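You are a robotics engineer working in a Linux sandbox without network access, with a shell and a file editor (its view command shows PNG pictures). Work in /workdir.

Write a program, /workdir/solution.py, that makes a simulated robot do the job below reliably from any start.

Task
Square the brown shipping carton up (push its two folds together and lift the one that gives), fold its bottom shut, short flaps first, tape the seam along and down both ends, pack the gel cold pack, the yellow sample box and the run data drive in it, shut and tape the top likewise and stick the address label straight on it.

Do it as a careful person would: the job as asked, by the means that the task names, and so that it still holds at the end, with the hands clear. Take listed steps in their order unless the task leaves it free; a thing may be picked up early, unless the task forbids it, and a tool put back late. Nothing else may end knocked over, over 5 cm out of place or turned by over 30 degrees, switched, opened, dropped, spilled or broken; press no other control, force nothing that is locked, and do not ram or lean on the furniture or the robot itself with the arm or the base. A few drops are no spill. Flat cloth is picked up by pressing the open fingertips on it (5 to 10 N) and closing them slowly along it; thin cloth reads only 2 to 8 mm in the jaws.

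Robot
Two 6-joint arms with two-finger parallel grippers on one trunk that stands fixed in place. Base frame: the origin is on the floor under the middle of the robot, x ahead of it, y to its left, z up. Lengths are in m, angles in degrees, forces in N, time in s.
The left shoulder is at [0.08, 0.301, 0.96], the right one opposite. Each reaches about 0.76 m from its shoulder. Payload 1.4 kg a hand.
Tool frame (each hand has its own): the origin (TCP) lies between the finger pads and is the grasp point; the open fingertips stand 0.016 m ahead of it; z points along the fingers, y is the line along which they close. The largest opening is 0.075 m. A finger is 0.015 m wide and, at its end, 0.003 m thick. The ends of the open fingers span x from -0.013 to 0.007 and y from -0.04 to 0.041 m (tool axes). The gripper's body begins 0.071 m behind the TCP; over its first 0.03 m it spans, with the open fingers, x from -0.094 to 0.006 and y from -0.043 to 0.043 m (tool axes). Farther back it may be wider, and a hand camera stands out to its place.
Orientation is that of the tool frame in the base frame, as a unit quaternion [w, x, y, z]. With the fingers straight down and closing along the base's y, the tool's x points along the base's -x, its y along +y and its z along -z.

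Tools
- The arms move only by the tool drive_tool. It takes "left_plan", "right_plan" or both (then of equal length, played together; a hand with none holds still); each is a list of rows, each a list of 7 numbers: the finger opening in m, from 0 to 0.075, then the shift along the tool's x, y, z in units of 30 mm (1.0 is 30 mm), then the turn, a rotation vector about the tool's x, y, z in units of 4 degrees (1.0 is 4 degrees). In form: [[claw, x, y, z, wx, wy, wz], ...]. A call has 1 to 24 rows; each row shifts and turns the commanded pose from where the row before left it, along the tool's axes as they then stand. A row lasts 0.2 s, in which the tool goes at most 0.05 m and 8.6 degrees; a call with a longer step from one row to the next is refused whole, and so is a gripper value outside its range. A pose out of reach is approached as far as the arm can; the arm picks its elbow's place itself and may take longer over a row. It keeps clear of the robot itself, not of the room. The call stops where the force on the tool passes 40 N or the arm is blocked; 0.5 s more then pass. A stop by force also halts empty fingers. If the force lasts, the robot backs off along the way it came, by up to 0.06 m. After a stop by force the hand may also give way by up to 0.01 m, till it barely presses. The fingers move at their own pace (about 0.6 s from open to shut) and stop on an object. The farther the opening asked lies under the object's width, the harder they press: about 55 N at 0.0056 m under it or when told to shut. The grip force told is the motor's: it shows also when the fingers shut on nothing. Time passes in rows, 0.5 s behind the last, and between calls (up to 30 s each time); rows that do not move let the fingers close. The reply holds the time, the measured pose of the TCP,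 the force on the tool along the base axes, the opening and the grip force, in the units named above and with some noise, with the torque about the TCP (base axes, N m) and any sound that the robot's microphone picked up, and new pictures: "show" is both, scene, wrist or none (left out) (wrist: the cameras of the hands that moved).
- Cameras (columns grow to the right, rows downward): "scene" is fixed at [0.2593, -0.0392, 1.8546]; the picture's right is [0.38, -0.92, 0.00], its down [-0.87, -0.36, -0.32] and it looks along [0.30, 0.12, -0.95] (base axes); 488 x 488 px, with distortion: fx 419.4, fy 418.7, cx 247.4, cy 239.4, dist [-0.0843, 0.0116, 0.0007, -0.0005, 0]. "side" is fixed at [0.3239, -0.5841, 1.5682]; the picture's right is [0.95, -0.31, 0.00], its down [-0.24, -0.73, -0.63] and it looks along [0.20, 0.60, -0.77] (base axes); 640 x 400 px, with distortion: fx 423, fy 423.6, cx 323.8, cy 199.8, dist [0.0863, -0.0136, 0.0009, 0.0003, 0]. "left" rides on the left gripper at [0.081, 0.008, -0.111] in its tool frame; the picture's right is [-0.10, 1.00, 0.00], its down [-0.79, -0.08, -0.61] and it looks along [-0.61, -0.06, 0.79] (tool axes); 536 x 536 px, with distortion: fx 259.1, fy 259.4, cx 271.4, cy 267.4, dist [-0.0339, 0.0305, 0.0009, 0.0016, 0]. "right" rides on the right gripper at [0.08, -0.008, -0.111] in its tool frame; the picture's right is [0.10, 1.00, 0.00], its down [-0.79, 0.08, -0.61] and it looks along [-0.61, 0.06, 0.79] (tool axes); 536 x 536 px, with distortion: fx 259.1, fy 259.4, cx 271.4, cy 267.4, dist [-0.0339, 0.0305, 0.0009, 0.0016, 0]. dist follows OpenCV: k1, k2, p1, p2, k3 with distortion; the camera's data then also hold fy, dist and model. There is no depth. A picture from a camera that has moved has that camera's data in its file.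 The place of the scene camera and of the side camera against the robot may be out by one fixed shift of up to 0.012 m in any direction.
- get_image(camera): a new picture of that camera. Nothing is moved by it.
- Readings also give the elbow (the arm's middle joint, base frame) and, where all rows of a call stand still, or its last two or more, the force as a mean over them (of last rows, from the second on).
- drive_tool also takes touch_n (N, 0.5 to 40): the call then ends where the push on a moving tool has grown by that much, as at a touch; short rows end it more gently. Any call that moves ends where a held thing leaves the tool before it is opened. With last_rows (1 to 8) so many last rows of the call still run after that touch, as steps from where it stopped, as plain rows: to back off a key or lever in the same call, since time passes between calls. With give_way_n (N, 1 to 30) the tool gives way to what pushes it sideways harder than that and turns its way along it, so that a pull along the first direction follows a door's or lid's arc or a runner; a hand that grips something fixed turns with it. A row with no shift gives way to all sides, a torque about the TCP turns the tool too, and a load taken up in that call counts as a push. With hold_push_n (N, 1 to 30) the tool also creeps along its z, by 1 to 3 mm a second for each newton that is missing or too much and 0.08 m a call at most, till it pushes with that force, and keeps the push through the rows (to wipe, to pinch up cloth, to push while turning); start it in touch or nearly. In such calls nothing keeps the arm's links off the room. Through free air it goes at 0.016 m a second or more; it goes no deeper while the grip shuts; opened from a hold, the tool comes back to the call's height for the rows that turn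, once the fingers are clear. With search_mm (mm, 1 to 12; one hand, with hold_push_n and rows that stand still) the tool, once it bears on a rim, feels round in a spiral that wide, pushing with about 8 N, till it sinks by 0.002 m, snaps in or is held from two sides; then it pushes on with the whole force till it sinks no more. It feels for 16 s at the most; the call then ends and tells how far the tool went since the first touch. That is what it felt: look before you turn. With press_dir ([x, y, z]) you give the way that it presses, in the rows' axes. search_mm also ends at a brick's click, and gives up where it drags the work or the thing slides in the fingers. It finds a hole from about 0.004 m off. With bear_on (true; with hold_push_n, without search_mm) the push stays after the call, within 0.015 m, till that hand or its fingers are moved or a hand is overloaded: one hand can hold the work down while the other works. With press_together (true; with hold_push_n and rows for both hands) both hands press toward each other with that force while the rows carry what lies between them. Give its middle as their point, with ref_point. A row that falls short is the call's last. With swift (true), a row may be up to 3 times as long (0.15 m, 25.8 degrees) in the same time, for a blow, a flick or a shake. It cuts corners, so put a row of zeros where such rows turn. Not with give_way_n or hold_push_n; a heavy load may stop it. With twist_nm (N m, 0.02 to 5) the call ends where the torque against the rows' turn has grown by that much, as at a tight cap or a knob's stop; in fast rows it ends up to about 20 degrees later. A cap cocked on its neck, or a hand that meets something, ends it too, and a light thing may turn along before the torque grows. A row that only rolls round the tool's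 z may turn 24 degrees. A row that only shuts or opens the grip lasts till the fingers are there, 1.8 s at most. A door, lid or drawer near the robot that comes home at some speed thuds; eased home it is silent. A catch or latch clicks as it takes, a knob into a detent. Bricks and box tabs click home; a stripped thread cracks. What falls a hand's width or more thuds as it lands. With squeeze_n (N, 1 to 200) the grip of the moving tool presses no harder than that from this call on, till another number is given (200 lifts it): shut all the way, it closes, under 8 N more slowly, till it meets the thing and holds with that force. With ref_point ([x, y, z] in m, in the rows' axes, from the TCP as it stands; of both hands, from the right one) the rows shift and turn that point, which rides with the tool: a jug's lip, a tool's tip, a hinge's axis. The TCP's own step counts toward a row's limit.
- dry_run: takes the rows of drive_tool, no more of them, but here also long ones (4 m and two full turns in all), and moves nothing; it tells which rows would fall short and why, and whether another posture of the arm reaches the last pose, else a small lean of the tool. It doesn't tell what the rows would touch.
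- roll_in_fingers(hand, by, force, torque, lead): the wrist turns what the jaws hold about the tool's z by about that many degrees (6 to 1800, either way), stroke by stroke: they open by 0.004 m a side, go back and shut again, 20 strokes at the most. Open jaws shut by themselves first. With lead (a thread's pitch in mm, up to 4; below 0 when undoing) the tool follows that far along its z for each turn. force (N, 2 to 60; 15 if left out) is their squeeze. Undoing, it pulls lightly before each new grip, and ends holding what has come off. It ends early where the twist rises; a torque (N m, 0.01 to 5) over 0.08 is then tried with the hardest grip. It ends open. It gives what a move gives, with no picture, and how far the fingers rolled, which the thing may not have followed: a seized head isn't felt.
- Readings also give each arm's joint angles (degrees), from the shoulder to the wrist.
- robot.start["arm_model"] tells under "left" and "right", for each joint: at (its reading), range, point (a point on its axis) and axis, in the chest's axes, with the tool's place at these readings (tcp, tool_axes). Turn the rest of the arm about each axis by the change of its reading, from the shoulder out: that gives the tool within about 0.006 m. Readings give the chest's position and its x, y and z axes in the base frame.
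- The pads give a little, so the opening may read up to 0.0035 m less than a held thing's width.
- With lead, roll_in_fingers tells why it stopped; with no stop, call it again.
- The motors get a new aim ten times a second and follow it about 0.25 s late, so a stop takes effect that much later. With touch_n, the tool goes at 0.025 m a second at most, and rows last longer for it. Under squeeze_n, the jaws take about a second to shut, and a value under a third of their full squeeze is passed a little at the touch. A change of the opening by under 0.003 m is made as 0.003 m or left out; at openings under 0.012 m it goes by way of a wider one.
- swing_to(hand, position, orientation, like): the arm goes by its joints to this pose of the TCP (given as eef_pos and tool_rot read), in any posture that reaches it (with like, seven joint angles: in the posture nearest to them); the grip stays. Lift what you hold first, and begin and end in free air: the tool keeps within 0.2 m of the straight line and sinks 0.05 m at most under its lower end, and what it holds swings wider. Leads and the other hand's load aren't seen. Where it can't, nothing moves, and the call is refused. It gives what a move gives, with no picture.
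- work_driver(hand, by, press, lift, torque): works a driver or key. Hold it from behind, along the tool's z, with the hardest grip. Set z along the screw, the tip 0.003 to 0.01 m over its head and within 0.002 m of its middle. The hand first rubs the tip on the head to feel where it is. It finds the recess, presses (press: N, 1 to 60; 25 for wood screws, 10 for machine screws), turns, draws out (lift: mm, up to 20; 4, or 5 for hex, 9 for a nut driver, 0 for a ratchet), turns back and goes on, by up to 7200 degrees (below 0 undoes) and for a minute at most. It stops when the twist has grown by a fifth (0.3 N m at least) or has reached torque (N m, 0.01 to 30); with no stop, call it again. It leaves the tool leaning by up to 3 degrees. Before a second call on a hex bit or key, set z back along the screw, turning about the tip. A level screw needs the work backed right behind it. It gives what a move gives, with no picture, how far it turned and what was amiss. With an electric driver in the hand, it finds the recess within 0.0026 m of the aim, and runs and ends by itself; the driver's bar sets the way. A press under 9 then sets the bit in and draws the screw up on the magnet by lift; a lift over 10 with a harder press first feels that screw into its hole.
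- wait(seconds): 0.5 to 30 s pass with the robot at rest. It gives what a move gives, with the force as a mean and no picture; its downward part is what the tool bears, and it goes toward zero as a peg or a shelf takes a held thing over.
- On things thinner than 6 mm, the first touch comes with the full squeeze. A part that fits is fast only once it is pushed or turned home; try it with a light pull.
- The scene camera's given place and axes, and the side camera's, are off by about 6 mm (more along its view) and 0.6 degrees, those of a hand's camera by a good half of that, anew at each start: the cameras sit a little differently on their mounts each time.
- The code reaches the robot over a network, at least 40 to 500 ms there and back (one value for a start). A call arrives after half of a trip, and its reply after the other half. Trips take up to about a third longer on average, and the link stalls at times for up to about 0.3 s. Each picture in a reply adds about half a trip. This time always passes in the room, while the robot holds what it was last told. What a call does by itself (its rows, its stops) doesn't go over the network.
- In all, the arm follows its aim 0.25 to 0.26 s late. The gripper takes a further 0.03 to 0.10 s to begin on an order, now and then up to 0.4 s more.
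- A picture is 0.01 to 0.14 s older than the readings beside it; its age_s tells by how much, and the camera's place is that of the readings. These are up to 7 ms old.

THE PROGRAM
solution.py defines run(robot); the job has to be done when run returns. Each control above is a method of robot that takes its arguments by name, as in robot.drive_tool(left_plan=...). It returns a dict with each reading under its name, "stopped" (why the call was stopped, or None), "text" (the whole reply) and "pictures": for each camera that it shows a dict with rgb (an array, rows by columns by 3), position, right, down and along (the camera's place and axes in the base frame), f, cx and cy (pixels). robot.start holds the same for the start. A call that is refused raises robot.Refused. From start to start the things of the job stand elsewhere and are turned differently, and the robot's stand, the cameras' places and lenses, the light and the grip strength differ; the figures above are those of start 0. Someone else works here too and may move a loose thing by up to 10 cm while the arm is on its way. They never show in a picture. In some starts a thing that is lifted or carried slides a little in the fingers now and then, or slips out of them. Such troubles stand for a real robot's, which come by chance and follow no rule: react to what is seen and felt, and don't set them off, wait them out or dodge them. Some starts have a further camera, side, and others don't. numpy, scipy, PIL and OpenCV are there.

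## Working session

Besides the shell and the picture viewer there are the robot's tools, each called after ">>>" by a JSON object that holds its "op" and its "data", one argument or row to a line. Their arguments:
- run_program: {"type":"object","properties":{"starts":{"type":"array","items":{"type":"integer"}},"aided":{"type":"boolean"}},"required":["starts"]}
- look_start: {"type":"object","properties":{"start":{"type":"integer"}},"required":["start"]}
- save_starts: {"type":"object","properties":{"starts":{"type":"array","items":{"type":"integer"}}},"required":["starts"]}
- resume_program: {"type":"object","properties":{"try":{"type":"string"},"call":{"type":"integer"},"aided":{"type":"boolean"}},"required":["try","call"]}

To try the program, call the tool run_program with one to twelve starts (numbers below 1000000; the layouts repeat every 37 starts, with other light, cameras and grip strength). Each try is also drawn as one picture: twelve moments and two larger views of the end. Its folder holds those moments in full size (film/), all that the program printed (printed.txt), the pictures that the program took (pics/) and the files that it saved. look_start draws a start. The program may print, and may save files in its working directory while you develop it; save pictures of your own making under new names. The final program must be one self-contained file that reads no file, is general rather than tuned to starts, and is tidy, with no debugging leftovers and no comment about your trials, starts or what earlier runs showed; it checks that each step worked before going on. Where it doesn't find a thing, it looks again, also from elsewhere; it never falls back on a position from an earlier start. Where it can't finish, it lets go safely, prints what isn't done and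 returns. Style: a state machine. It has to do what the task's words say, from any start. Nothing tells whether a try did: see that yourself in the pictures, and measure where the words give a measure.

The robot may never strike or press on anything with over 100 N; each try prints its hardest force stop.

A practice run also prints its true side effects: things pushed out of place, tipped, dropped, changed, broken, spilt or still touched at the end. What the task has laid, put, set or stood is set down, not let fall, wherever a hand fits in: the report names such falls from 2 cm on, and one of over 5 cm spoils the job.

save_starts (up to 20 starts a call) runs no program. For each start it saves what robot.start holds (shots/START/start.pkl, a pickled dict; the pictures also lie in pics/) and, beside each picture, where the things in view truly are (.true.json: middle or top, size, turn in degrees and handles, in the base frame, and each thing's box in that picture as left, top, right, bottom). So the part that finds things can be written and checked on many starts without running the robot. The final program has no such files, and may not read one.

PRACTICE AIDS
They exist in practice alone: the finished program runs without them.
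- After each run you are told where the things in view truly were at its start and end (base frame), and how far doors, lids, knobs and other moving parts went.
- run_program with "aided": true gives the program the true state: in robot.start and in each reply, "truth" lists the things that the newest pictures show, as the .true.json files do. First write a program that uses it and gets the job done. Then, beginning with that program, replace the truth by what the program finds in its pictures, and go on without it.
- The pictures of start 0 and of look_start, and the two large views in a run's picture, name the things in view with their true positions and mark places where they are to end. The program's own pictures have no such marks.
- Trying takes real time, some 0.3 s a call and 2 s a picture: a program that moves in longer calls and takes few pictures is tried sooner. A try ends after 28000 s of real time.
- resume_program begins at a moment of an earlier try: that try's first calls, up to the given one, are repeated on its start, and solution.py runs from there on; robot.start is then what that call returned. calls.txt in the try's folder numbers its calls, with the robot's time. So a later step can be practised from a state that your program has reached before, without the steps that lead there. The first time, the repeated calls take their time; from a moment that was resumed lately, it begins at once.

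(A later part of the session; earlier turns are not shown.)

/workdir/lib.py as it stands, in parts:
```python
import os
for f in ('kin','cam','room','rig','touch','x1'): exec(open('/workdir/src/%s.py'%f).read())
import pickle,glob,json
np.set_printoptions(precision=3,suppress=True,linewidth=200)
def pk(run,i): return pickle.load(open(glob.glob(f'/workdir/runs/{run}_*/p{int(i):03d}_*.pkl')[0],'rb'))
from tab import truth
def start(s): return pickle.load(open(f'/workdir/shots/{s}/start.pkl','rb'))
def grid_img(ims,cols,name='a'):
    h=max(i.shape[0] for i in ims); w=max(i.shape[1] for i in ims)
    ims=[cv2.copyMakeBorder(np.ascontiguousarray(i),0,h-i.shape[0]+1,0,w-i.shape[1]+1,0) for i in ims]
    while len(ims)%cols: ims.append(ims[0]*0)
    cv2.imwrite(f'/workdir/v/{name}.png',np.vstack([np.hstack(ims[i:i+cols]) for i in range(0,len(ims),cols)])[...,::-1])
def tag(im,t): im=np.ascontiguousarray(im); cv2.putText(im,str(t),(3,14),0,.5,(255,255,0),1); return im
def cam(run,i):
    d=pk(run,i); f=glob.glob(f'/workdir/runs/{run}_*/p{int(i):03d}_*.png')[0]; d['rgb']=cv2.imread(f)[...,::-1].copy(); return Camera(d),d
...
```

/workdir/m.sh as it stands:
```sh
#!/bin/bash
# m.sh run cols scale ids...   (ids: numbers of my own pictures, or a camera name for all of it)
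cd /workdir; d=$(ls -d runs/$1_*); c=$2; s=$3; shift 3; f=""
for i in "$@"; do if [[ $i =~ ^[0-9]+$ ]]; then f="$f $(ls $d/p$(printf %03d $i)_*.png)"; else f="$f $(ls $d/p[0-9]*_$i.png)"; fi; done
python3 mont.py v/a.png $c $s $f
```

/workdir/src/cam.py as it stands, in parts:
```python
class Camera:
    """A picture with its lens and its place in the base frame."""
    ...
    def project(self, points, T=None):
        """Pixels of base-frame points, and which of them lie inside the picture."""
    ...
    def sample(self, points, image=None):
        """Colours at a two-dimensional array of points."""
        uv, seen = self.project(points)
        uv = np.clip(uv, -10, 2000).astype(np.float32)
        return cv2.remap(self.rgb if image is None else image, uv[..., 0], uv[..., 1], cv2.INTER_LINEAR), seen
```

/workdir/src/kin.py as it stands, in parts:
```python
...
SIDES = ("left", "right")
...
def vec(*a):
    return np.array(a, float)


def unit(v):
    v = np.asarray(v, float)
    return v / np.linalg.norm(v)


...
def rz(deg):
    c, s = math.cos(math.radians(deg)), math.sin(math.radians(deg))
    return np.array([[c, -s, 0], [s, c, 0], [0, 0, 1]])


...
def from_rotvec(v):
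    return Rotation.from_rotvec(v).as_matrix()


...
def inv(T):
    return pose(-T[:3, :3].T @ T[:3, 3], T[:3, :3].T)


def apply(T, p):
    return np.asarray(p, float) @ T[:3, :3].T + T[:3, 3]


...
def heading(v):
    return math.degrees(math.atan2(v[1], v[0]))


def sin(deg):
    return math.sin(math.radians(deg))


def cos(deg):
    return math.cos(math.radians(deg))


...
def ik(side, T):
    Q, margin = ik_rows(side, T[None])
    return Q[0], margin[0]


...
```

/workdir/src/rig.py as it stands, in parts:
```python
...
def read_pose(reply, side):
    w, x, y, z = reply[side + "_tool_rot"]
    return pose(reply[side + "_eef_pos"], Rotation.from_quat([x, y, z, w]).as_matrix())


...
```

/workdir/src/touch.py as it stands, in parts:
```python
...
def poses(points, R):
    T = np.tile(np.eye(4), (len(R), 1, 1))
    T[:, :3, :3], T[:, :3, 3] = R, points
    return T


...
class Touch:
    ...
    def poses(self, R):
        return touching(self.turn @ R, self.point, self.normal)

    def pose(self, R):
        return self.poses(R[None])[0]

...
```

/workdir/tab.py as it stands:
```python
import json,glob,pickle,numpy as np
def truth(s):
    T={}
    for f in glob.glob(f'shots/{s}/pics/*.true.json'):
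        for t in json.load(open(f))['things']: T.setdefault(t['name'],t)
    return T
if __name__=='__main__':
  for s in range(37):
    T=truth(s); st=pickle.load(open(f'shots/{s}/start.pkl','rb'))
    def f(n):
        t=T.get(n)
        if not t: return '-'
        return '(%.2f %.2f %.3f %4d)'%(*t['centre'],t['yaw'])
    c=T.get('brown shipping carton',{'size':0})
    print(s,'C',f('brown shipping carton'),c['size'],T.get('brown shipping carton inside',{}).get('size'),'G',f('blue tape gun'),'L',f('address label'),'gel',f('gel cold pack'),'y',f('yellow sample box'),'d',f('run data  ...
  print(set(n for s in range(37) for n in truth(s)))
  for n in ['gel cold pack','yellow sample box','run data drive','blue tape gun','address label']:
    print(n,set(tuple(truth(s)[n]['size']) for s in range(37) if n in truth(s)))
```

```bash
cd /workdir && cat mock.py; ls old; ls runs | tail -20; ls runs/048_start3 | head -20; ls shots/0 shots/0/pics; python -c "
import tab,json
t=tab.truth(3)
for k,v in t.items(): print(k, {a:b for a,b in v.items() if a not in ('name','box')})
"
```

```text
"""perfect-tracking stand-in: only to check reach and syntax before a real try"""
import sys,os,pickle,glob,json,importlib.util,numpy as np
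from tab import truth
from scipy.spatial.transform import Rotation as Ro
arg=sys.argv[1]
if arg.isdigit():
    st=pickle.load(open(f'shots/{arg}/start.pkl','rb')); st['truth']=list(truth(int(arg)).values())
else:
    d=pickle.load(open(arg,'rb')); st=dict(d['r']); st['truth']=list(d['T'].values()); st['pictures']=pickle.load(open('shots/0/start.pkl','rb'))['pictures']
src=open('solution.py').read()
os.makedirs('/tmp/mk',exist_ok=True); os.chdir('/tmp/mk')
S={'__name__':'s'}; exec(compile(src,'solution.py','exec'),S)
if 'SAVED' in S:
    st['truth']=list(S['SAVED']['T'].values())
    for k in ('left','right'):
        T=np.array(S['SAVED'][k][0]); x,y,z,w=Ro.from_matrix(T[:3,:3]).as_quat(); st[k+'_eef_pos']=list(T[:3,3]); st[k+'_tool_rot']=[w,x,y,z]; st[k+'_joint angles']=list(np.insert(S['ik'](k,T)[0],2,0)); st[k+'_grip_width']=S['SAVED'][k][1]
class R:
    class Refused(Exception): pass
    start=st
    def __init__(s): s.T={k:S['read_pose'](st,k) for k in ('left','right')}; s.t=0; s.w={'left':.075,'right':.075}
    def rep(s):
        r=dict(st); r.pop('truth',0); r['text']='time'; r['time']=round(s.t,1); r['stopped']=None; r['pictures']={}
        for k,T in s.T.items():
            x,y,z,w=Ro.from_matrix(T[:3,:3]).as_quat(); r[k+'_eef_pos']=list(T[:3,3]); r[k+'_tool_rot']=[w,x,y,z]
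            r[k+'_joint angles']=list(np.insert(S['ik'](k,T)[0],2,0)); r[k+'_grip_width']=s.w[k]
        return r
    def drive_tool(s,**kw):
        for k in s.T:
            for row in kw.get(k+'_plan',[]):
                assert np.linalg.norm(row[1:4])*.03<=.05 and (np.linalg.norm(row[4:])*4<=8.6), row
                s.T[k]=s.T[k]@S['pose'](np.array(row[1:4])*.03,Ro.from_rotvec(np.radians(np.array(row[4:])*4)).as_matrix()); s.w[k]=row[0]
        s.t+=.7+.2*len(kw.get('left_plan') or kw.get('right_plan'))
        return s.rep()
    def get_image(s,camera): r=s.rep(); r['pictures']={camera:st['pictures'][camera]}; return r
    def swing_to(s,**k): return s.rep()
    def wait(s,seconds): return s.rep()
rr=R()
try: S['run'](rr)
except Exception:
    import traceback; print(traceback.format_exc()[-600:])
print('sim time',round(rr.t))
L=open('log.txt').read().split('\n')
print('\n'.join(l for l in L if '!!' in l or len(sys.argv)>2) or 'ok')
e1.py
e10.py
e11.py
e12.py
e13.py
e14.py
e15.py
e16.py
e17.py
e18.py
e2.py
e3.py
e4.py
e5.py
e6.py
e7.py
e8.py
e9.py
rig_v1.py
x0_v1.py
x1_v1.py
033_start3
034_start3
035_start3
036_start3
037_start3
038_start104
038_start3
038_start46
039_start3
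040_start3
041_start3
042_start3
043_start3
044_start3
045_start3
046_start3
047_start3
048_start28
048_start3
048_start9
calls.txt
film
film.png
log.txt
p001_scene.pkl
p001_scene.png
p002_side.pkl
p002_side.png
p003_scene.pkl
p003_scene.png
p004_side.pkl
p004_side.png
p005_left.pkl
p005_left.png
p006_left.pkl
p006_left.png
p007_left.pkl
p007_left.png
p008_left.pkl
p008_left.png
shots/0:
pics
start.pkl

shots/0/pics:
000_left.json
000_left.png
000_left.true.json
000_right.json
000_right.png
000_right.true.json
000_scene.json
000_scene.png
000_scene.true.json
000_side.json
000_side.png
000_side.true.json
brown shipping carton {'centre': [0.489, 0.168, 0.742], 'size': [0.24, 0.101, 0.004], 'yaw': -91.0, 'tilt': 0, 'foot_top_z': [0.74, 0.743]}
gel cold pack {'centre': [0.426, 0.609, 0.757], 'size': [0.115, 0.056, 0.024], 'yaw': -134.0, 'tilt': 0, 'foot_top_z': [0.745, 0.769]}
brown shipping carton inside {'top': [0.444, 0.168, 0.828], 'size': [0.228, 0.158], 'yaw': -91.0}
yellow sample box {'centre': [0.485, 0.538, 0.765], 'size': [0.085, 0.056, 0.04], 'yaw': -137.0, 'tilt': 0, 'foot_top_z': [0.745, 0.785]}
run data drive {'centre': [0.544, 0.467, 0.754], 'size': [0.11, 0.054, 0.018], 'yaw': -141.0, 'tilt': 0, 'foot_top_z': [0.745, 0.763]}
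address label {'centre': [0.391, -0.358, 0.821], 'size': [0.076, 0.114, 0.0], 'yaw': -88.0, 'tilt': 0, 'foot_top_z': [0.82, 0.821]}
brown shipping carton back bottom flap {'centre': [0.392, -0.001, 0.752], 'handles': [[0.357, -0.039, 0.752]], 'moves': 'turns', 'axis': [-0.01, -1.0, 0.0], 'pivot': [0.436, -0.001, 0.752], 'now': 0.0, 'shut_open': [90.0, 0.0]}
brown shipping carton right bottom flap {'centre': [0.396, -0.036, 0.745], 'handles': [[0.361, -0.008, 0.744]], 'moves': 'turns', 'axis': [0.01, 1.0, -0.03], 'pivot': [0.439, -0.037, 0.745], 'now': -0.0, 'shut_open': [90.0, 0.0]}
brown shipping carton front bottom flap {'centre': [0.395, 0.169, 0.742], 'handles': [[0.361, 0.209, 0.742]], 'moves': 'turns', 'axis': [0.01, 1.0, 0.0], 'pivot': [0.438, 0.168, 0.742], 'now': 0.0, 'shut_open': [90.0, 0.0]}
brown shipping carton back wall {'centre': [0.486, -0.002, 0.752], 'moves': 'turns', 'axis': [-1.0, 0.01, 0.0], 'pivot': [0.484, -0.122, 0.75], 'now': 178.0, 'shut_open': [90.0, 0.0]}
brown shipping carton left bottom flap {'centre': [0.399, 0.204, 0.749], 'handles': [[0.364, 0.177, 0.75]], 'moves': 'turns', 'axis': [-0.01, -1.0, 0.03], 'pivot': [0.442, 0.203, 0.749], 'now': 0.0, 'shut_open': [90.0, 0.0]}
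blue tape gun {'centre': [0.43, -0.203, 0.774], 'size': [0.307, 0.125, 0.058], 'yaw': 12.0, 'tilt': 0, 'foot_top_z': [0.745, 0.803], 'handles': [[0.342, -0.239, 0.774]]}
brown shipping carton left wall {'centre': [0.489, 0.203, 0.749], 'moves': 'turns', 'axis': [-1.0, 0.01, 0.0], 'pivot': [0.488, 0.118, 0.75], 'now': 2.0, 'shut_open': [90.0, 0.0]}
brown shipping carton back top flap {'centre': [0.58, -0.004, 0.752], 'handles': [[0.615, -0.004, 0.752]], 'moves': 'turns', 'axis': [0.01, 1.0, 0.0], 'pivot': [0.537, -0.003, 0.752], 'now': 0.0, 'shut_open': [90.0, 0.0]}
outgoing goods board {'centre': [0.485, 0.538, 0.742], 'size': [0.18, 0.28, 0.005], 'yaw': -140.0, 'tilt': 0, 'foot_top_z': [0.74, 0.745]}
brown shipping carton front top flap {'centre': [0.583, 0.166, 0.742], 'handles': [[0.617, 0.166, 0.742]], 'moves': 'turns', 'axis': [-0.01, -1.0, 0.0], 'pivot': [0.539, 0.167, 0.742], 'now': 0.0, 'shut_open': [90.0, 0.0]}
```

```bash
cd /workdir && sed -i "s#runs/{run}_\*/#runs/{run}*/#g" lib.py && sed -i 's#runs/$1_\*#runs/$1*#' m.sh && ./m.sh 048_start3 6 0.45 1 2 5 6 7 8 9 10 11 12 13 14 15 16 17 18 19 20 && cat old/e5.py old/e7.py; sed -n '/def opening/,$p' runs/017_start3/solution.py
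```

```text
def run(robot):
    g = Rig(robot); opening(g)
    if g.ang() < 20: return
    F = lying(g)
    def pin(F, x, y, z, f=(0, 0, 0)):
        p = apply(F, [x, y, z]); return pushing('left', tipat(p, F[:3, :3] @ axes([1, 0, -0.9], [0, 1, 0])), F[:3, :3] @ vec(*f), p)
    g.go(left=pin(F, -0.19, 0.05, 0.2)); g.line(left=[pin(F, -0.16, 0.0, 0.04), pin(F, -0.115, 0.0, 0.02), pin(F, -0.115, 0.0, 0.005, (0, 0, -10))], step=0.015)
    g.pic('side'); g.box('pinned')
    F = lying(g)
    def W(a, off=0, f=0):
        c, s = math.cos(math.radians(a)), math.sin(math.radians(a)); n = vec(0, s, c)
        p = apply(F, vec(-0.01, -0.118, 0.004) + 0.14 * vec(0, -c, s) - (0.006 + off) * n)
        return pushing('right', tipat(p, F[:3, :3] @ rx(np.interp(a, [40, 90, 150], [55, 50, 25])) @ ry(172)), F[:3, :3] @ (f * n), p)
    for top in (90, 120, 140, 150, 160):
        a0 = g.ang()
        g.line(right=W(a0, 0.03))
        g.line(right=[W(a, 0, 2) for a in np.linspace(a0, top, 6)], step=0.012); held = g.ang(); f = g.r['right_wrist_force']
        g.line(right=[W(a, 0.02) for a in np.linspace(top, a0, 6)], step=0.015); g.pic('side'); log('#%d' % g.n, 'held', held, f, 'free', g.ang())
    robot.wait(seconds=10); g.n += 1; g.pic('side'); g.box(); robot.wait(seconds=0.5); log(g.n + 1); pickle.dump(g.cmd, open('cmd.pkl', 'wb'))

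def run(robot):
    g = Rig(robot); g.furnish(); F = g.lying(); B0 = F @ pose((0, 0, 0.089)); g.room.put('box', B0, (0.27, 0.25, 0.18))
    T = g.at('left'); g.line(dict(left=[moved(T, (0, 0, 0.02)), moved(T, (-0.05, 0, 0.05))]))
    def hand(side, x, z, gap=0, f=0, fz=0, pitch=25):
        s = SIGN[side]; p = apply(F, [x, s * (0.128 + gap), z])
        return pushing(side, tip_at(p, F[:3, :3] @ rx(-s * 45) @ ry(180 - pitch)), F[:3, :3] @ vec(0, -s * f, fz), p)
    x0 = -0.03
    g.go(both(lambda k: hand(k, x0, 0.089, 0.03)))
    g.line(both(lambda k: [hand(k, x0, 0.089), hand(k, x0, 0.089, 0, 5)]), step=0.01); g.stat('held'); g.pic('side'); g.box()
    for z in (0.11, 0.13, 0.15, 0.17, 0.19, 0.21):
        g.line(both(lambda k: hand(k, x0, z, 0, 5, 0.5)), step=0.01); g.stat('z'); g.pic('side'); g.box()
    g.mark('hang')
def opening(g, drag=0.04):
    g.claw['left'] = 0.0; g.claw['right'] = 0.0
    g.go(left=pose((0.3, 0.4, 0.95), tool(0, 10)), right=pose((0.3, -0.2, 0.95), tool(0, 10))); g.pic('scene', 'side')
    F = g.flat()
    def H(side, y, z, t=0, f=0, fz=0):
        s = SIGN[side]; p = apply(F, [0, y, z])
        return pushing(side, tipat(p, F[:3, :3] @ rx(-s * t) @ ry(180 - 8)), F[:3, :3] @ vec(0, -s * f, -fz), p)
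    def st(tag):
        o = [tag, g.ang(), 'backz', g.T['back wall']['centre'][2]]
        for k in SIDES:
            T = inv(F) @ g.at(k); o += [k[0], (apply(T, [0, 0, 0.016]) * 1000).round(), np.round(g.r[k + '_wrist_force'])]
        log(*o)
    L = lambda *a, **k: H('left', *a, **k); Rr = lambda *a, **k: H('right', *a, **k)
    g.go(left=L(0.0, 0.10), right=Rr(-0.28, 0.15))
    g.line(left=[L(0.0, 0.03), L(0.0, 0.011, fz=12), L(drag, 0.011, fz=12, f=-6), L(drag, 0.06)], step=0.012); g.pic('side'); F = g.flat()
    tl, tr = 10, -5
    g.line(left=L(0.135, 0.04, tl), right=Rr(-0.305, 0.04, tr))
    g.line(left=L(0.135, 0, tl, fz=3), right=Rr(-0.305, 0, tr, fz=3), step=0.006)
    for f, z in ((9, 0), (18, 0.003), (25, 0.006), (25, 0.014), (22, 0.024), (18, 0.04), (13, 0.06), (9, 0.09), (5, 0.12)):
        a = math.asin((z + 0.006) / 0.17)
        g.line(left=L(0.123, 0, tl, f * 0.9, 6), right=Rr(-0.123 - 0.17 * math.cos(a), z, tr + z * 200, f, 2 if z == 0 else -0.5), step=0.01, turn=2); st((f, z))
    for group in ((55, 70, 85, 100), (110, 122)):
        Ls, Rs = [], []
        for a in group:
            d = np.interp(a, [48, 110], [0, 0.16]); c, s = math.cos(math.radians(a)), math.sin(math.radians(a))
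            Ls.append(L(0.125 - d, 0.001, max(tl, a - 62), 3, 1)); Rs.append(Rr(-0.121 - 0.16 * c - d, 0.16 * s, tr + a * 0.4, 2))
        g.line(left=Ls, right=Rs, step=0.01, turn=4); st(a)
    g.line(right=[Rr(-0.13 - 0.15 * math.cos(math.radians(a)) - d, 0.15 * math.sin(math.radians(a)), 44) for a in (105, 90, 70, 55)] + [Rr(-0.42, 0.2, 30)], step=0.012)
    g.line(left=[L(0.0, 0.02, 55), L(0.05, 0.2, 20)]); g.pic('side'); g.box('open')

def run(robot):
    g = Rig(robot); opening(g)
    if g.ang() < 20: return
    F = lying(g)
    def pin(F, x, y, z, f=(0, 0, 0)):
        p = apply(F, [x, y, z]); return pushing('left', tipat(p, F[:3, :3] @ axes([1, 0, -0.9], [0, 1, 0])), F[:3, :3] @ vec(*f), p)
    g.go(left=pin(F, -0.19, 0.05, 0.2)); g.line(left=[pin(F, -0.16, 0.0, 0.04), pin(F, -0.115, 0.0, 0.02), pin(F, -0.115, 0.0, 0.005, (0, 0, -10))], step=0.015)
    g.pic('side'); g.box('pinned')
    F = lying(g)
    def W(a, off=0, f=0):
        c, s = math.cos(math.radians(a)), math.sin(math.radians(a)); n = vec(0, s, c)
        p = apply(F, vec(-0.01, -0.118, 0.004) + 0.14 * vec(0, -c, s) - (0.006 + off) * n)
        return pushing('right', tipat(p, F[:3, :3] @ rx(np.interp(a, [40, 90, 150], [55, 50, 25])) @ ry(172)), F[:3, :3] @ (f * n), p)
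    for top in (90, 120, 140, 150, 160):
        a0 = g.ang()
        g.line(right=W(a0, 0.03))
        g.line(right=[W(a, 0, 2) for a in np.linspace(a0, top, 6)], step=0.012); held = g.ang(); f = g.r['right_wrist_force']
        g.line(right=[W(a, 0.02) for a in np.linspace(top, a0, 6)], step=0.015); g.pic('side'); log('#%d' % g.n, 'held', held, f, 'free', g.ang())
    robot.wait(seconds=10); g.n += 1; g.pic('side'); g.box(); robot.wait(seconds=0.5); log(g.n + 1); pickle.dump(g.cmd, open('cmd.pkl', 'wb'))
```

View /workdir/v/a.png

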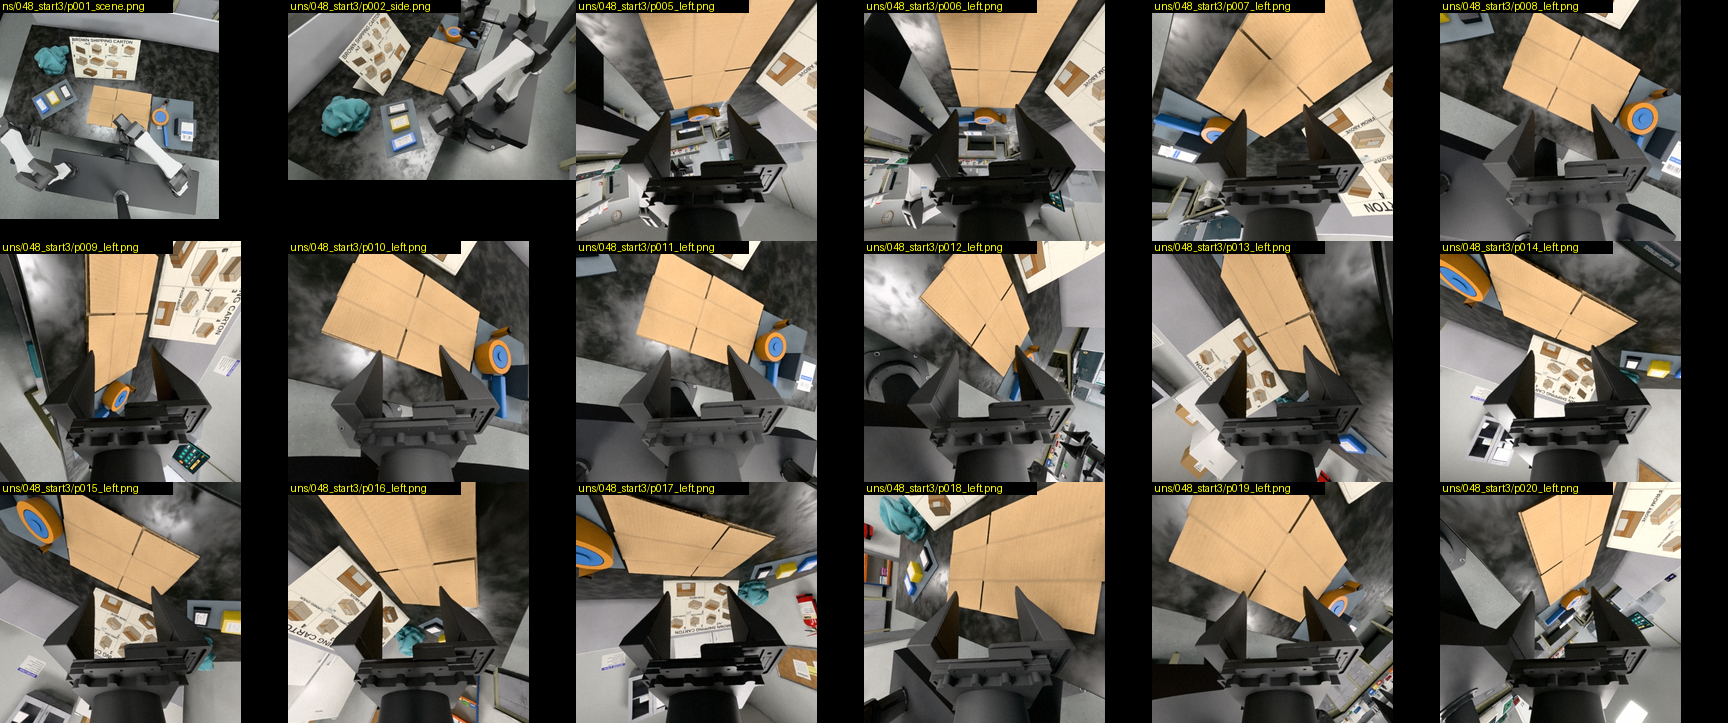

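```bash
cd /workdir && cat >> lib.py <<'EOF'
def flat_frame(T):
    g=lambda n:T.get('brown shipping carton '+n,T.get(n))
    c=np.array(T['brown shipping carton']['centre']); w=g('back wall')
    yaw=heading(c-w['pivot'])-90 if w else T['brown shipping carton']['yaw']+90
    return pose(vec(*c[:2],0.74),rz(yaw))
def gun_frame(T):
    t=T['blue tape gun']; return pose(t['handles'][0], rz(heading(np.array(t['centre']) - t['handles'][0]) - 10.5))
EOF
cat > /tmp/c1.py <<'EOF'
exec(open('/workdir/lib.py').read())
from collections import defaultdict
S=defaultdict(list)
for s in range(37):
    T=truth(s); st=start(s)
    for cn,p in st['pictures'].items():
        c=Camera(p); G=np.stack(np.meshgrid(np.linspace(-1,1,9),np.linspace(-1,1,9),[0]),-1).reshape(9,9,3)
        P={}
        if 'brown shipping carton' in T: P['carton']=apply(flat_frame(T),G*(0.12,0.19,0)+(0,-0.085,0.012))
        if cn in('scene','side'):
            if 'blue tape gun' in T:
                g=gun_frame(T); a=np.linspace(0,6.28,20)
                P['roll']=apply(g,np.stack([.127+.046*np.cos(a),.026+.046*np.sin(a),a*0+.025],-1)[None]); P['handle']=apply(g,G*(.04,.004,0)+(0,0,.015))
            for n in ('gel cold pack','yellow sample box','run data drive','outgoing goods board'):
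                if n in T:
                    t=T[n]; sz=np.array(t['size']); P[n]=apply(pose(t['centre'],rz(t['yaw'])),np.array([[(x,y,.5) for x in(-.44,.44) for y in np.linspace(-.3,.3,5)]])*sz)
        for n,q in P.items():
            v,ok=c.sample(q)
            if ok.sum()<8: continue
            h=cv2.cvtColor(v.astype(np.float32)/255,cv2.COLOR_RGB2HSV)[ok]
            if n=='carton':
                h=h[h[:,1]>.25]; h=h[h[:,2]>.2]
                if len(h)<10: continue
            S[n,cn in('scene','side')].append(np.median(h,0))
for k,v in S.items():
    v=np.array(v); print(k,len(v),[np.percentile(v[:,i],[0,5,50,95,100]).round(2).tolist() for i in range(3)])
print(set(n for s in range(37) for n in truth(s)))
EOF
python /tmp/c1.py | sed 's/\(\.[0-9][0-9]\)[0-9]*/\1/g'; python - <<'EOF'
exec(open('/workdir/lib.py').read())
ims=[]
for r,i in (('048_start3',11),('048_start9',8),('048_start28',30)):
    c,d=cam(r,i); ims.append(cv2.resize(c.rgb[:330],None,fx=1.2,fy=1.2))
grid_img(ims,3)
EOF
```

```text
('carton', True) 70 [[30.0, 30.76, 33.81, 37.87, 42.58], [0.28, 0.32, 0.41, 0.47, 0.49], [0.74, 0.81, 0.9, 1.0, 1.0]]
('roll', True) 64 [[17.18, 27.66, 32.14, 175.95, 219.29], [0.04, 0.11, 0.4, 0.71, 0.78], [0.07, 0.13, 0.77, 0.97, 1.0]]
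('handle', True) 64 [[0.0, 41.68, 211.23, 215.96, 220.0], [0.0, 0.03, 0.43, 0.81, 0.89], [0.05, 0.06, 0.72, 0.99, 1.0]]
('gel cold pack', True) 74 [[26.19, 104.32, 216.1, 219.43, 231.43], [0.01, 0.06, 0.44, 0.75, 0.86], [0.29, 0.48, 0.75, 0.97, 1.0]]
('yellow sample box', True) 74 [[41.33, 43.03, 49.73, 108.54, 192.5], [0.05, 0.08, 0.32, 0.73, 0.88], [0.1, 0.27, 0.8, 0.99, 1.0]]
('run data drive', True) 73 [[21.9, 33.44, 100.0, 214.9, 240.0], [0.01, 0.02, 0.08, 0.41, 0.79], [0.04, 0.15, 0.41, 0.68, 0.93]]
('carton', False) 69 [[29.63, 30.35, 33.87, 38.36, 43.23], [0.27, 0.32, 0.4, 0.47, 0.49], [0.65, 0.82, 0.91, 1.0, 1.0]]
('outgoing goods board', True) 54 [[39.77, 100.45, 191.57, 207.63, 212.56], [0.01, 0.03, 0.1, 0.18, 0.2], [0.31, 0.39, 0.56, 0.68, 0.73]]
{'brown shipping carton back bottom flap', 'brown shipping carton back wall', 'brown shipping carton right top flap', 'brown shipping carton right wall', 'brown shipping carton left bottom flap', 'blue tape gun', 'address label', 'brown shipping carton right bottom flap', 'brown shipping carton left top flap', 'brown shipping carton back top flap', 'brown shipping carton', 'outgoing goods board', 'gel cold pack', 'brown shipping carton front top flap', 'run data drive', 'brown shipping carton inside', 'brown shipping carton left wall', 'yellow sample box', 'packing tool board', 'brown shipping carton front bottom flap', 'label feeder'}
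```

View /workdir/v/a.png

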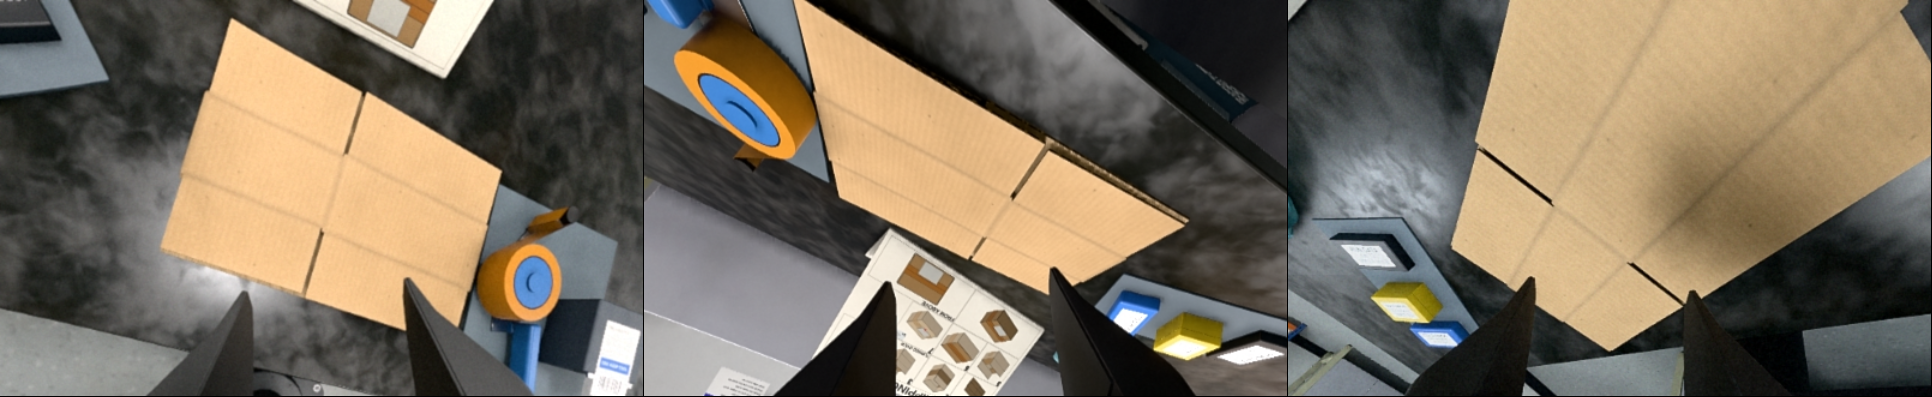

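```bash
cd /workdir && cat > src/see.py <<'EOF'


COLOURS = {
    "card": ((22, 27, 42, 47), (0.17, 0.27, 0.58, 0.70), (0.10, 0.22, 2, 3)),
    "lit card": ((22, 27, 44, 50), (0.17, 0.26, 0.56, 0.66), (0.35, 0.62, 2, 3)),
}


def likeness(rgb, colour):
    """How much each pixel looks like a named colour, from 0 to 1."""
    hsv = cv2.cvtColor(rgb.astype(np.float32) / 255, cv2.COLOR_RGB2HSV)
    return np.prod([np.interp(hsv[..., i], span, (0, 1, 1, 0)) for i, span in enumerate(COLOURS[colour])], 0)


def outline(corners, spacing, skip=()):
    """Samples along the sides of a flat polygon: for each the point, one a little along and one a little inside."""
    corners = np.asarray(corners, float)
    samples = []
    for i, (a, b) in enumerate(zip(corners, np.roll(corners, -1, 0))):
        if i not in skip:
            count = math.ceil(np.linalg.norm(b - a) / spacing - 0.01)
            p = a + (b - a) * ((np.arange(count) + 0.5) / count)[:, None]
            samples.append(np.stack([p, p + 0.001 * unit(b - a), p + 0.01 * (corners.mean(0) - p)], 1))
    return np.concatenate(samples)


def find_edges(camera, T, samples, colour, reach):
    """Where the picture shows a colour's border near the samples of an outline: pixels, normals and weights."""
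    uv, seen = camera.project(samples, T)
    normal = (uv[:, 1] - uv[:, 0])[:, ::-1] * (1, -1)
    normal *= -np.sign(((uv[:, 2] - uv[:, 0]) * normal).sum(1, keepdims=True))
    normal /= np.linalg.norm(normal, axis=1, keepdims=True) + 1e-9
    t = np.arange(-reach - 3, reach + 4)
    grid = (uv[:, :1] + normal[:, None] * t[:, None]).astype(np.float32)
    strip = cv2.remap(camera.rgb, grid[..., 0], grid[..., 1], cv2.INTER_LINEAR, borderMode=cv2.BORDER_REPLICATE)
    like = likeness(strip, colour)
    slope = np.linalg.norm(np.gradient(strip.astype(float), axis=1), axis=2)
    contrast = np.maximum((like[:, :-6] + like[:, 1:-5]) / 2 - np.minimum(like[:, 5:-1], like[:, 6:]), 0)
    score = contrast * slope[:, 3:-3] * np.exp(-0.7 * (t[3:-3] / reach) ** 2)
    rows, best = np.arange(len(uv)), score.argmax(1)
    before, peak, after = (slope[rows, best + k] for k in (2, 3, 4))
    shift = best - reach + np.clip((after - before) / (2 * np.maximum(2 * peak - before - after, 1e-3)), -1, 1)
    weight = seen[:, 0] * (contrast[rows, best] > 0.3) * np.clip(score[rows, best] / 12 - 0.2, 0, 1)
    return uv[:, 0] + normal * shift[:, None], normal, weight


def fit_edges(scene, x, spread, reaches, middle=None):
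    """Bend unknowns till outlines lie on the pictures' edges.

    scene(x) lists (camera, its pose, outline samples, colour, weights). Gives the unknowns, how sure each of them
    is, and for each entry the share of its visible samples that lie on an edge.
    """
    x, spread = np.array(x, float), np.asarray(spread, float)
    middle = x.copy() if middle is None else np.asarray(middle, float)

    def misses(x):
        return np.concatenate([((camera.project(samples[:, 0], T)[0] - pixel) * normal).sum(1)
                               for (camera, T, samples, *_), (pixel, normal, _) in zip(scene(x), found)])

    for reach in reaches:
        entries = scene(x)
        found = [find_edges(*entry[:4], reach) for entry in entries]
        weight = np.concatenate([entry[4] * edges[2] for entry, edges in zip(entries, found)])
        miss = misses(x)
        J = np.column_stack([misses(x + d) - miss for d in np.diag(spread * 1e-3)]) * 1e3
        step, scale = np.zeros(len(x)), max(0.7, reach / 5)
        for _ in range(6):
            w = weight / (scale ** 2 + (miss + J @ step) ** 2) / 3
            step = np.linalg.solve(J.T * w @ J + np.eye(len(x)), (middle - x) / spread - J.T * w @ miss)
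        x, miss = x + step * spread, miss + J @ step
    hits = np.split((weight > 0) & (np.abs(miss) < 2), np.cumsum([len(entry[2]) for entry in entries]))
    visible = [camera.project(samples[:, 0], T)[1] & (np.asarray(w) > 0) for camera, T, samples, _, w in entries]
    doubt = np.sqrt(np.diag(np.linalg.inv(J.T * w @ J + np.eye(len(x))))) * spread
    return x, doubt, [hit.sum() / max(seen.sum(), 1) for hit, seen in zip(hits, visible)]


def nudge(x):
    return pose(x[:3], from_rotvec(np.radians(x[3:6])))
EOF
sed -i "s/'touch','x1'/'touch','see','x1'/" lib.py
cat > /tmp/c2.py <<'EOF'
exec(open('/workdir/lib.py').read())
def flat_outline(p=np.zeros(8)):
    zb=0.0137; zl=lambda y: zb-(y+0.05)*0.035
    S=[]
    for s in (1,-1):
        a,b,e=-0.29+0.002+p[0],-0.05-0.002+p[1],0.1365+p[2]
        S.append(outline([(s*.0505,a,zb),(s*e,a,zb),(s*e,b,zb),(s*.0505,b,zb)],0.0125,skip=(3,)))
        a,b,e=-0.05+0.003+p[3],0.12-0.003+p[4],0.133+p[5]
        S.append(outline([(s*.0505,a,zl(a)),(s*e,a,zl(a)),(s*e,b,zl(b)),(s*.0505,b,zl(b))],0.0125,skip=(3,)))
    S.append(outline([(-.045,-.29+p[6],zb),(.045,-.29+p[6],zb),(.045,.12+p[7],zl(.12)),(-.045,.12+p[7],zl(.12))],0.0125,skip=(1,3)))
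    return np.concatenate(S)
def load(run):
    V=[]
    for f in sorted(glob.glob(f'runs/{run}*/p*.pkl')):
        i=int(f.split('/')[-1][1:4]); c,d=cam(run,i); V.append((f.split('_')[-1][:-4],c,d,i))
    return V
if __name__=='__main__':
  O=flat_outline(); out={}
  for run in ('048_start3','048_start9','048_start28'):
    V=load(run); F=flat_frame(V[-1][2]['T']); S=apply(F,O); ims=[]; out[run]=[]
    for n,c,d,i in V:
        sp=[.01]*3+[4]*3 if n in SIDES else [.008]*3+[.6]*3
        x,db,sh=fit_edges(lambda x:[(c,c.T@nudge(x),S,'lit card',1.0)],np.zeros(6),sp,[45,45,30,20,12,8,5,4,3,3])
        out[run].append((n,i,c.T@nudge(x),db,sh[0]))
        if run.endswith('t3'): print(i,n,(x*([1000]*3+[1]*3)).round(1),(db*([1000]*3+[1]*3)).round(1),round(sh[0],2))
        im=c.rgb.copy(); uv,ok=c.project(S[:,0],c.T@nudge(x))
        for p in uv[ok]: cv2.circle(im,tuple(p.round().astype(int)),2,(255,0,0),-1)
        if n in SIDES: ims.append(tag(cv2.resize(im[:380],None,fx=.4,fy=.4,interpolation=cv2.INTER_AREA),i))
    if run.endswith('t3'): grid_img(ims,8)
  pickle.dump(out,open('/tmp/poses.pkl','wb'))
EOF
time python /tmp/c2.py
```

```text
1 scene [-3.3 -3.5 -6.1  0.1 -0.2 -0.2] [6.6 6.6 3.  0.3 0.3 0.2] 0.73
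2 side [-5.6  5.1  4.  -0.1  0.2  0.2] [5.5 4.8 3.8 0.3 0.3 0.2] 0.93
3 scene [-3.1 -3.5 -6.7  0.1 -0.2 -0.3] [6.6 6.5 2.7 0.3 0.3 0.2] 0.83
4 side [-5.7  4.4  3.8 -0.1  0.2  0.2] [5.5 4.9 3.8 0.3 0.3 0.2] 0.88
5 left [ 2.5 -8.8 -1.2 -0.4 -0.7 -3.8] [1.3 0.8 0.5 0.1 0.1 0.2] 0.99
6 left [ 2.4 -5.2 -3.9  0.  -0.8 -3.4] [1.9 1.1 0.9 0.2 0.2 0.2] 0.97
7 left [ 6.1 -0.5 -6.4  2.7  0.1 -0.7] [1.6 1.6 0.5 0.3 0.2 0.1] 0.92
8 left [ -4.7 -12.    0.9   0.   -2.6  -0.7] [3.  2.9 1.5 0.4 0.3 0.2] 0.81
9 left [  9.2 -13.9  -3.4   1.7  -0.8   2. ] [1.2 1.  0.9 0.1 0.2 0.1] 0.88
10 left [ -4.1 -14.1   1.6  -0.6  -2.8   0.2] [1.1 1.1 0.6 0.2 0.1 0.1] 0.84
11 left [ -4.2 -11.4   3.5  -1.   -2.7  -0.7] [1.9 2.  1.1 0.3 0.2 0.1] 0.86
12 left [ -2.7 -22.4   0.8  -1.4  -2.8  -1.5] [1.5 1.2 0.8 0.2 0.2 0.1] 0.93
13 left [ 4.9 -1.9  7.1 -0.1  2.7  1.8] [1.4 1.  1.  0.1 0.2 0.1] 0.91
14 left [10.4 -3.6  6.2  0.1  1.7  2.4] [1.3 1.  0.6 0.1 0.2 0.1] 0.95
15 left [ 3.4 -1.   1.   1.6  2.4  0.8] [1.7 1.3 0.6 0.2 0.2 0.1] 0.91
16 left [ 3.4 -4.6 10.3 -1.8  1.4  2.2] [1.9 0.9 0.8 0.2 0.3 0.1] 0.85
17 left [ 6.4 -4.3  8.7 -1.3  1.2  2.7] [1.2 0.9 0.4 0.1 0.1 0.1] 0.99
18 left [  0.2 -14.5   0.2  -0.3  -2.8  -0.4] [1.  1.1 0.5 0.2 0.2 0.1] 0.86
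19 left [ -3.3 -14.4  -0.3  -1.6  -2.2  -2.3] [1.2 1.3 0.6 0.2 0.1 0.2] 0.94
20 left [  0.4 -19.5   2.8  -1.4  -1.3  -3.6] [1.4 1.3 0.9 0.2 0.2 0.2] 0.93
21 left [  1.3 -10.   -1.8   1.7   1.   -2.2] [1.1 1.1 0.5 0.1 0.1 0.1] 0.99
22 left [ 1.7 -9.8 -1.8  1.8  1.1 -2.3] [1.1 1.1 0.5 0.1 0.1 0.1] 0.96
23 left [ 1.7 -9.9 -1.8  1.8  1.1 -2.3] [1.1 1.1 0.5 0.1 0.1 0.1] 0.99
24 left [ 1.7 -9.9 -1.8  1.8  1.1 -2.3] [1.1 1.1 0.5 0.1 0.1 0.1] 0.99
25 scene [-3.1 -3.5 -6.6  0.1 -0.2 -0.3] [6.5 6.5 2.7 0.3 0.3 0.2] 0.86
26 side [-1.   3.4  1.4 -0.1  0.1  0. ] [6.  5.2 4.1 0.3 0.3 0.2] 0.72
27 right [-2.6 -2.   8.1 -1.6  0.6  1.2] [2.  1.4 0.7 0.2 0.3 0.1] 0.85
28 right [-4.4 -1.2  9.7 -1.1  1.3  1.7] [1.6 1.  0.6 0.2 0.2 0.1] 0.77
29 right [ 6.5  2.  12.4  0.  -1.4 -0.7] [2.  1.2 2.3 0.2 0.2 0.3] 0.77
30 right [ 1.8  7.1 10.8  0.7 -1.6  0.4] [2.  1.5 0.7 0.2 0.2 0.2] 0.97
31 right [ 0.6 10.5 10.8  1.1 -1.4  0.2] [1.9 1.9 1.  0.3 0.2 0.2] 0.98
32 right [ 2.1  4.1 12.  -1.3 -1.1  1.5] [1.5 1.6 0.5 0.3 0.2 0.1] 0.9
33 right [ 6.5 -4.3  7.1 -1.7 -0.   2.4] [1.4 1.6 0.6 0.2 0.2 0.1] 0.86
34 right [12.7  4.3 11.5 -1.5 -1.9  1.5] [1.8 1.6 0.9 0.2 0.2 0.1] 0.91
35 right [12.9  8.2 12.6 -0.7 -2.5  1.9] [1.9 1.7 2.2 0.2 0.3 0.1] 0.96
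36 right [11.6 -2.2  5.2 -1.8 -1.1  2.3] [0.7 0.7 0.4 0.1 0.1 0.1] 0.97
37 right [ 1.7 11.1 13.   0.7 -1.9  1.1] [1.2 1.6 0.7 0.3 0.2 0.1] 0.9
38 right [ 1.9 10.3 11.7  1.  -2.2  2.7] [0.8 0.9 0.5 0.1 0.1 0.1] 0.88
39 right [ 3.1 11.5  8.   0.6 -2.1  1.1] [1.1 1.1 0.6 0.2 0.2 0.1] 0.84
40 right [10.7  6.9 10.5 -0.9 -2.3  1.4] [2.2 1.9 3.  0.2 0.3 0.2] 0.89
41 right [ 2.5 -0.7  1.3 -0.8  0.3  2.9] [1.  1.1 0.5 0.2 0.2 0.1] 0.84
42 right [11.3  3.8  9.9 -1.8 -1.5  0.7] [1.3 1.3 0.5 0.2 0.2 0.1] 0.82
43 right [ 3.3  0.1  2.1 -0.7  0.8  2.5] [1.4 1.7 0.9 0.2 0.2 0.1] 0.91
44 right [ 0.9 -1.1  1.8 -0.7  1.2  1.4] [1.3 1.4 1.  0.2 0.2 0.1] 0.87
45 right [-2.7 -0.9  4.8 -0.9  1.3  2.2] [2.2 1.5 0.9 0.2 0.3 0.1] 0.85
46 right [ 1.  10.1  3.5  1.  -1.9  1.5] [1.5 1.3 1.  0.2 0.2 0.1] 0.9
real	0m4.661s
user	0m4.065s
sys	0m0.247s
```

View /workdir/v/a.png

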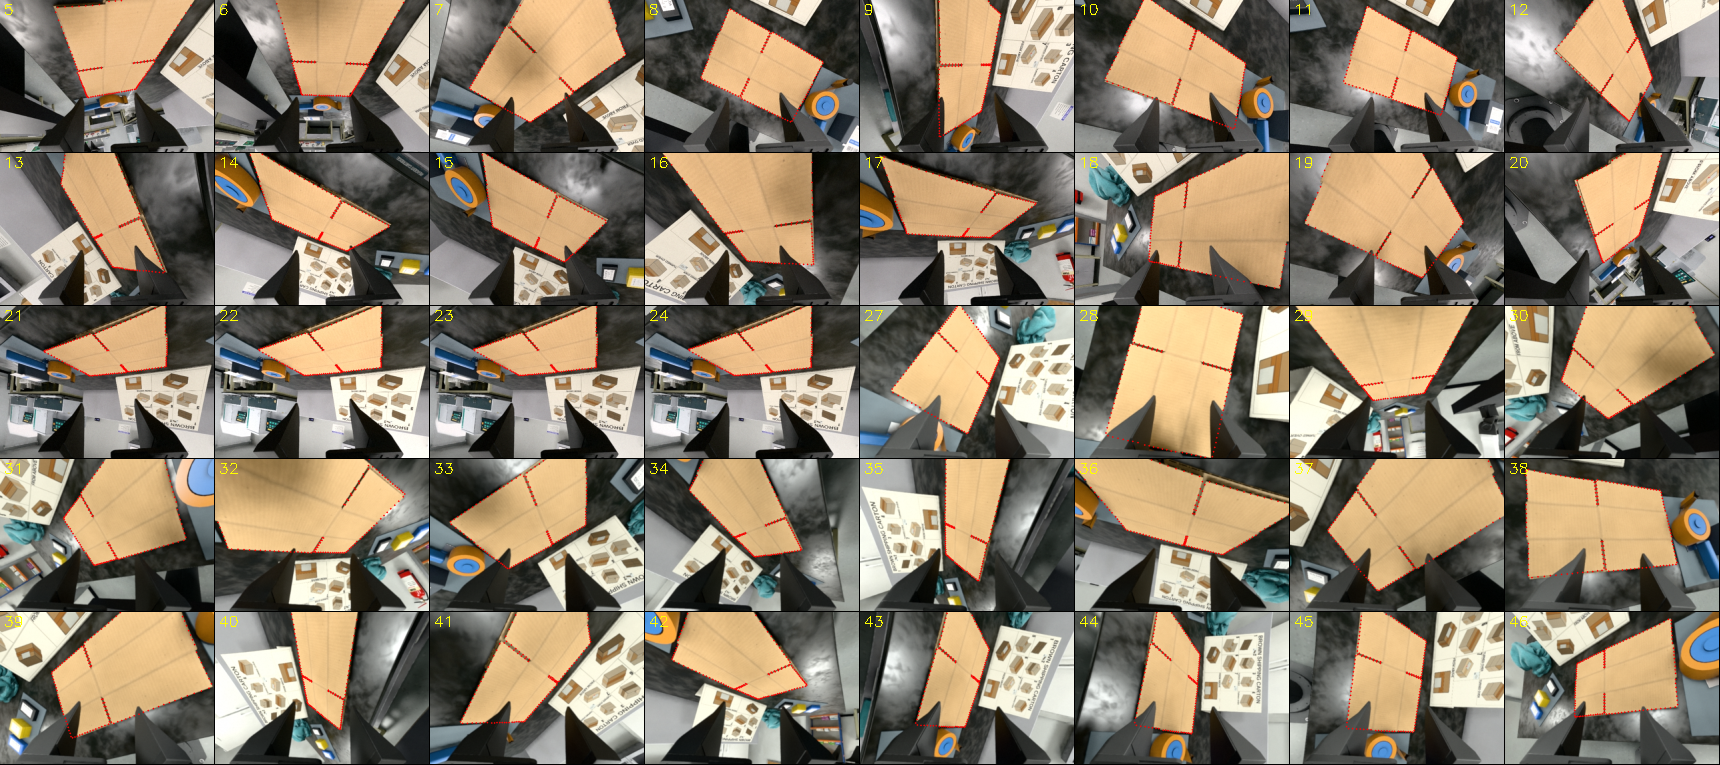

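```bash
cd /workdir && cat runs/048_start3/log.txt | cut -c1-330 | head -8; cat > /tmp/c3.py <<'EOF'
__name__='x'; exec(open('/tmp/c2.py').read())
from scipy.optimize import least_squares
P=pickle.load(open('/tmp/poses.pkl','rb')); runs=list(P)
V={r:load(r) for r in runs}; F={r:flat_frame(V[r][-1][2]['T']) for r in runs}
p=np.zeros(8)
# geometry by Schur complement
for it in range(3):
    H=np.zeros((8,8)); b=np.zeros(8); D={r:[] for r in runs}; O=flat_outline(p); Od=[flat_outline(p+1e-6*e) for e in np.eye(8)]; rms=[]
    for r in runs:
        for k,((n,c,d,i),(_,_,T,_,sh)) in enumerate(zip(V[r],P[r])):
            if n not in SIDES or sh<0.6: continue
            S=apply(F[r],O); x,db,s=fit_edges(lambda x:[(c,T@nudge(x),S,'lit card',1.0)],np.zeros(6),[.03]*3+[4]*3,[4,3,3]); T=T@nudge(x); P[r][k]=(n,i,T,db,s[0])
            px,nn,w=find_edges(c,T,S,'lit card',3); f=lambda T,O:((c.project(apply(F[r],O[:,0]),T)[0]-px)*nn).sum(1); e=f(T,O); w=w/(0.3+e*e)
            Jc=np.column_stack([(f(T@nudge(1e-5*u),O)-e)/1e-5 for u in np.eye(6)]); Jp=np.column_stack([(f(T,o)-e)/1e-6 for o in Od])
            M=np.diag(w)-(w[:,None]*Jc)@np.linalg.inv(Jc.T*w@Jc)@(Jc.T*w); H+=Jp.T@M@Jp; b-=Jp.T@M@e; rms.append(np.median(np.abs(e[w>0])))
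            D[r].append(dict(side=n,i=i,T=T,read=c.T,tool=read_pose(d['r'],n),q=np.delete(d['r'][n+'_joint angles'],2),info=Jc.T*w@Jc))
    p+=np.linalg.solve(H,b); print(p*1000,np.median(rms))
pickle.dump(D,open('/tmp/D.pkl','wb')); print({r:len(D[r]) for r in runs})
for r in runs:
  for s in SIDES:
    X=np.array([inv(d['tool'])@d['read'] for d in D[r] if d['side']==s]); print(X[:,:3,3].mean(0)*1000,X[:,:3,3].std(0)*1000,X[:,:3,:3].std(0).max(), np.std([ik(s,d['tool'])[0]-d['q'] for d in D[r] if d['side']==s],0))
EOF
python /tmp/c3.py
```

```text
  >>#56 ["left hand out of reach, approached as far as the arm can: row 13 (row 13: the arm would meet the robot's body; short by 0.003 m and 4.0 degrees)"]
  >>#59 ["left hand out of reach, approached as far as the arm can: row 1 (row 1: the arm would meet the robot's body; short by 0.006 m and 6.0 degrees)"]
  >>#62 ["left hand out of reach, approached as far as the arm can: row 1 (row 1: the arm would meet the robot's body; short by 0.007 m and 8.0 degrees)"]
  >>#65 ["left hand out of reach, approached as far as the arm can: row 1 (row 1: the arm would meet the robot's body; short by 0.007 m and 8.0 degrees)"]
[ 24.34   -0.251 -13.206  -0.387 -16.435 -12.98   23.539 -16.094] 0.14758729215754535
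[ 26.498  -0.624 -14.441  -0.719 -18.298 -14.321  25.569 -17.905] 0.105932591918531
[ 26.807  -0.44  -14.497  -0.558 -18.182 -14.385  25.799 -17.77 ] 0.08852874292662327
{'048_start3': 26, '048_start9': 27, '048_start28': 24}
[  78.898    7.776 -110.489] [0.231 0.126 0.146] 0.00112658603262031 [0.06  0.089 0.084 0.095 0.085 0.064]
[  80.407   -8.053 -111.26 ] [0.132 0.146 0.144] 0.000983575766459551 [0.051 0.044 0.081 0.075 0.063 0.062]
[  78.708    7.684 -110.518] [0.15  0.168 0.179] 0.0013524616815059284 [0.04  0.053 0.083 0.111 0.074 0.097]
[  80.428   -7.995 -111.247] [0.238 0.147 0.189] 0.0008991445850344876 [0.071 0.056 0.054 0.075 0.054 0.073]
[  78.747    7.639 -110.574] [0.197 0.233 0.16 ] 0.001436182346084256 [0.052 0.069 0.094 0.105 0.045 0.062]
[  80.425   -7.936 -111.215] [0.203 0.142 0.205] 0.0013044235297293995 [0.036 0.066 0.094 0.1   0.054 0.066]
```

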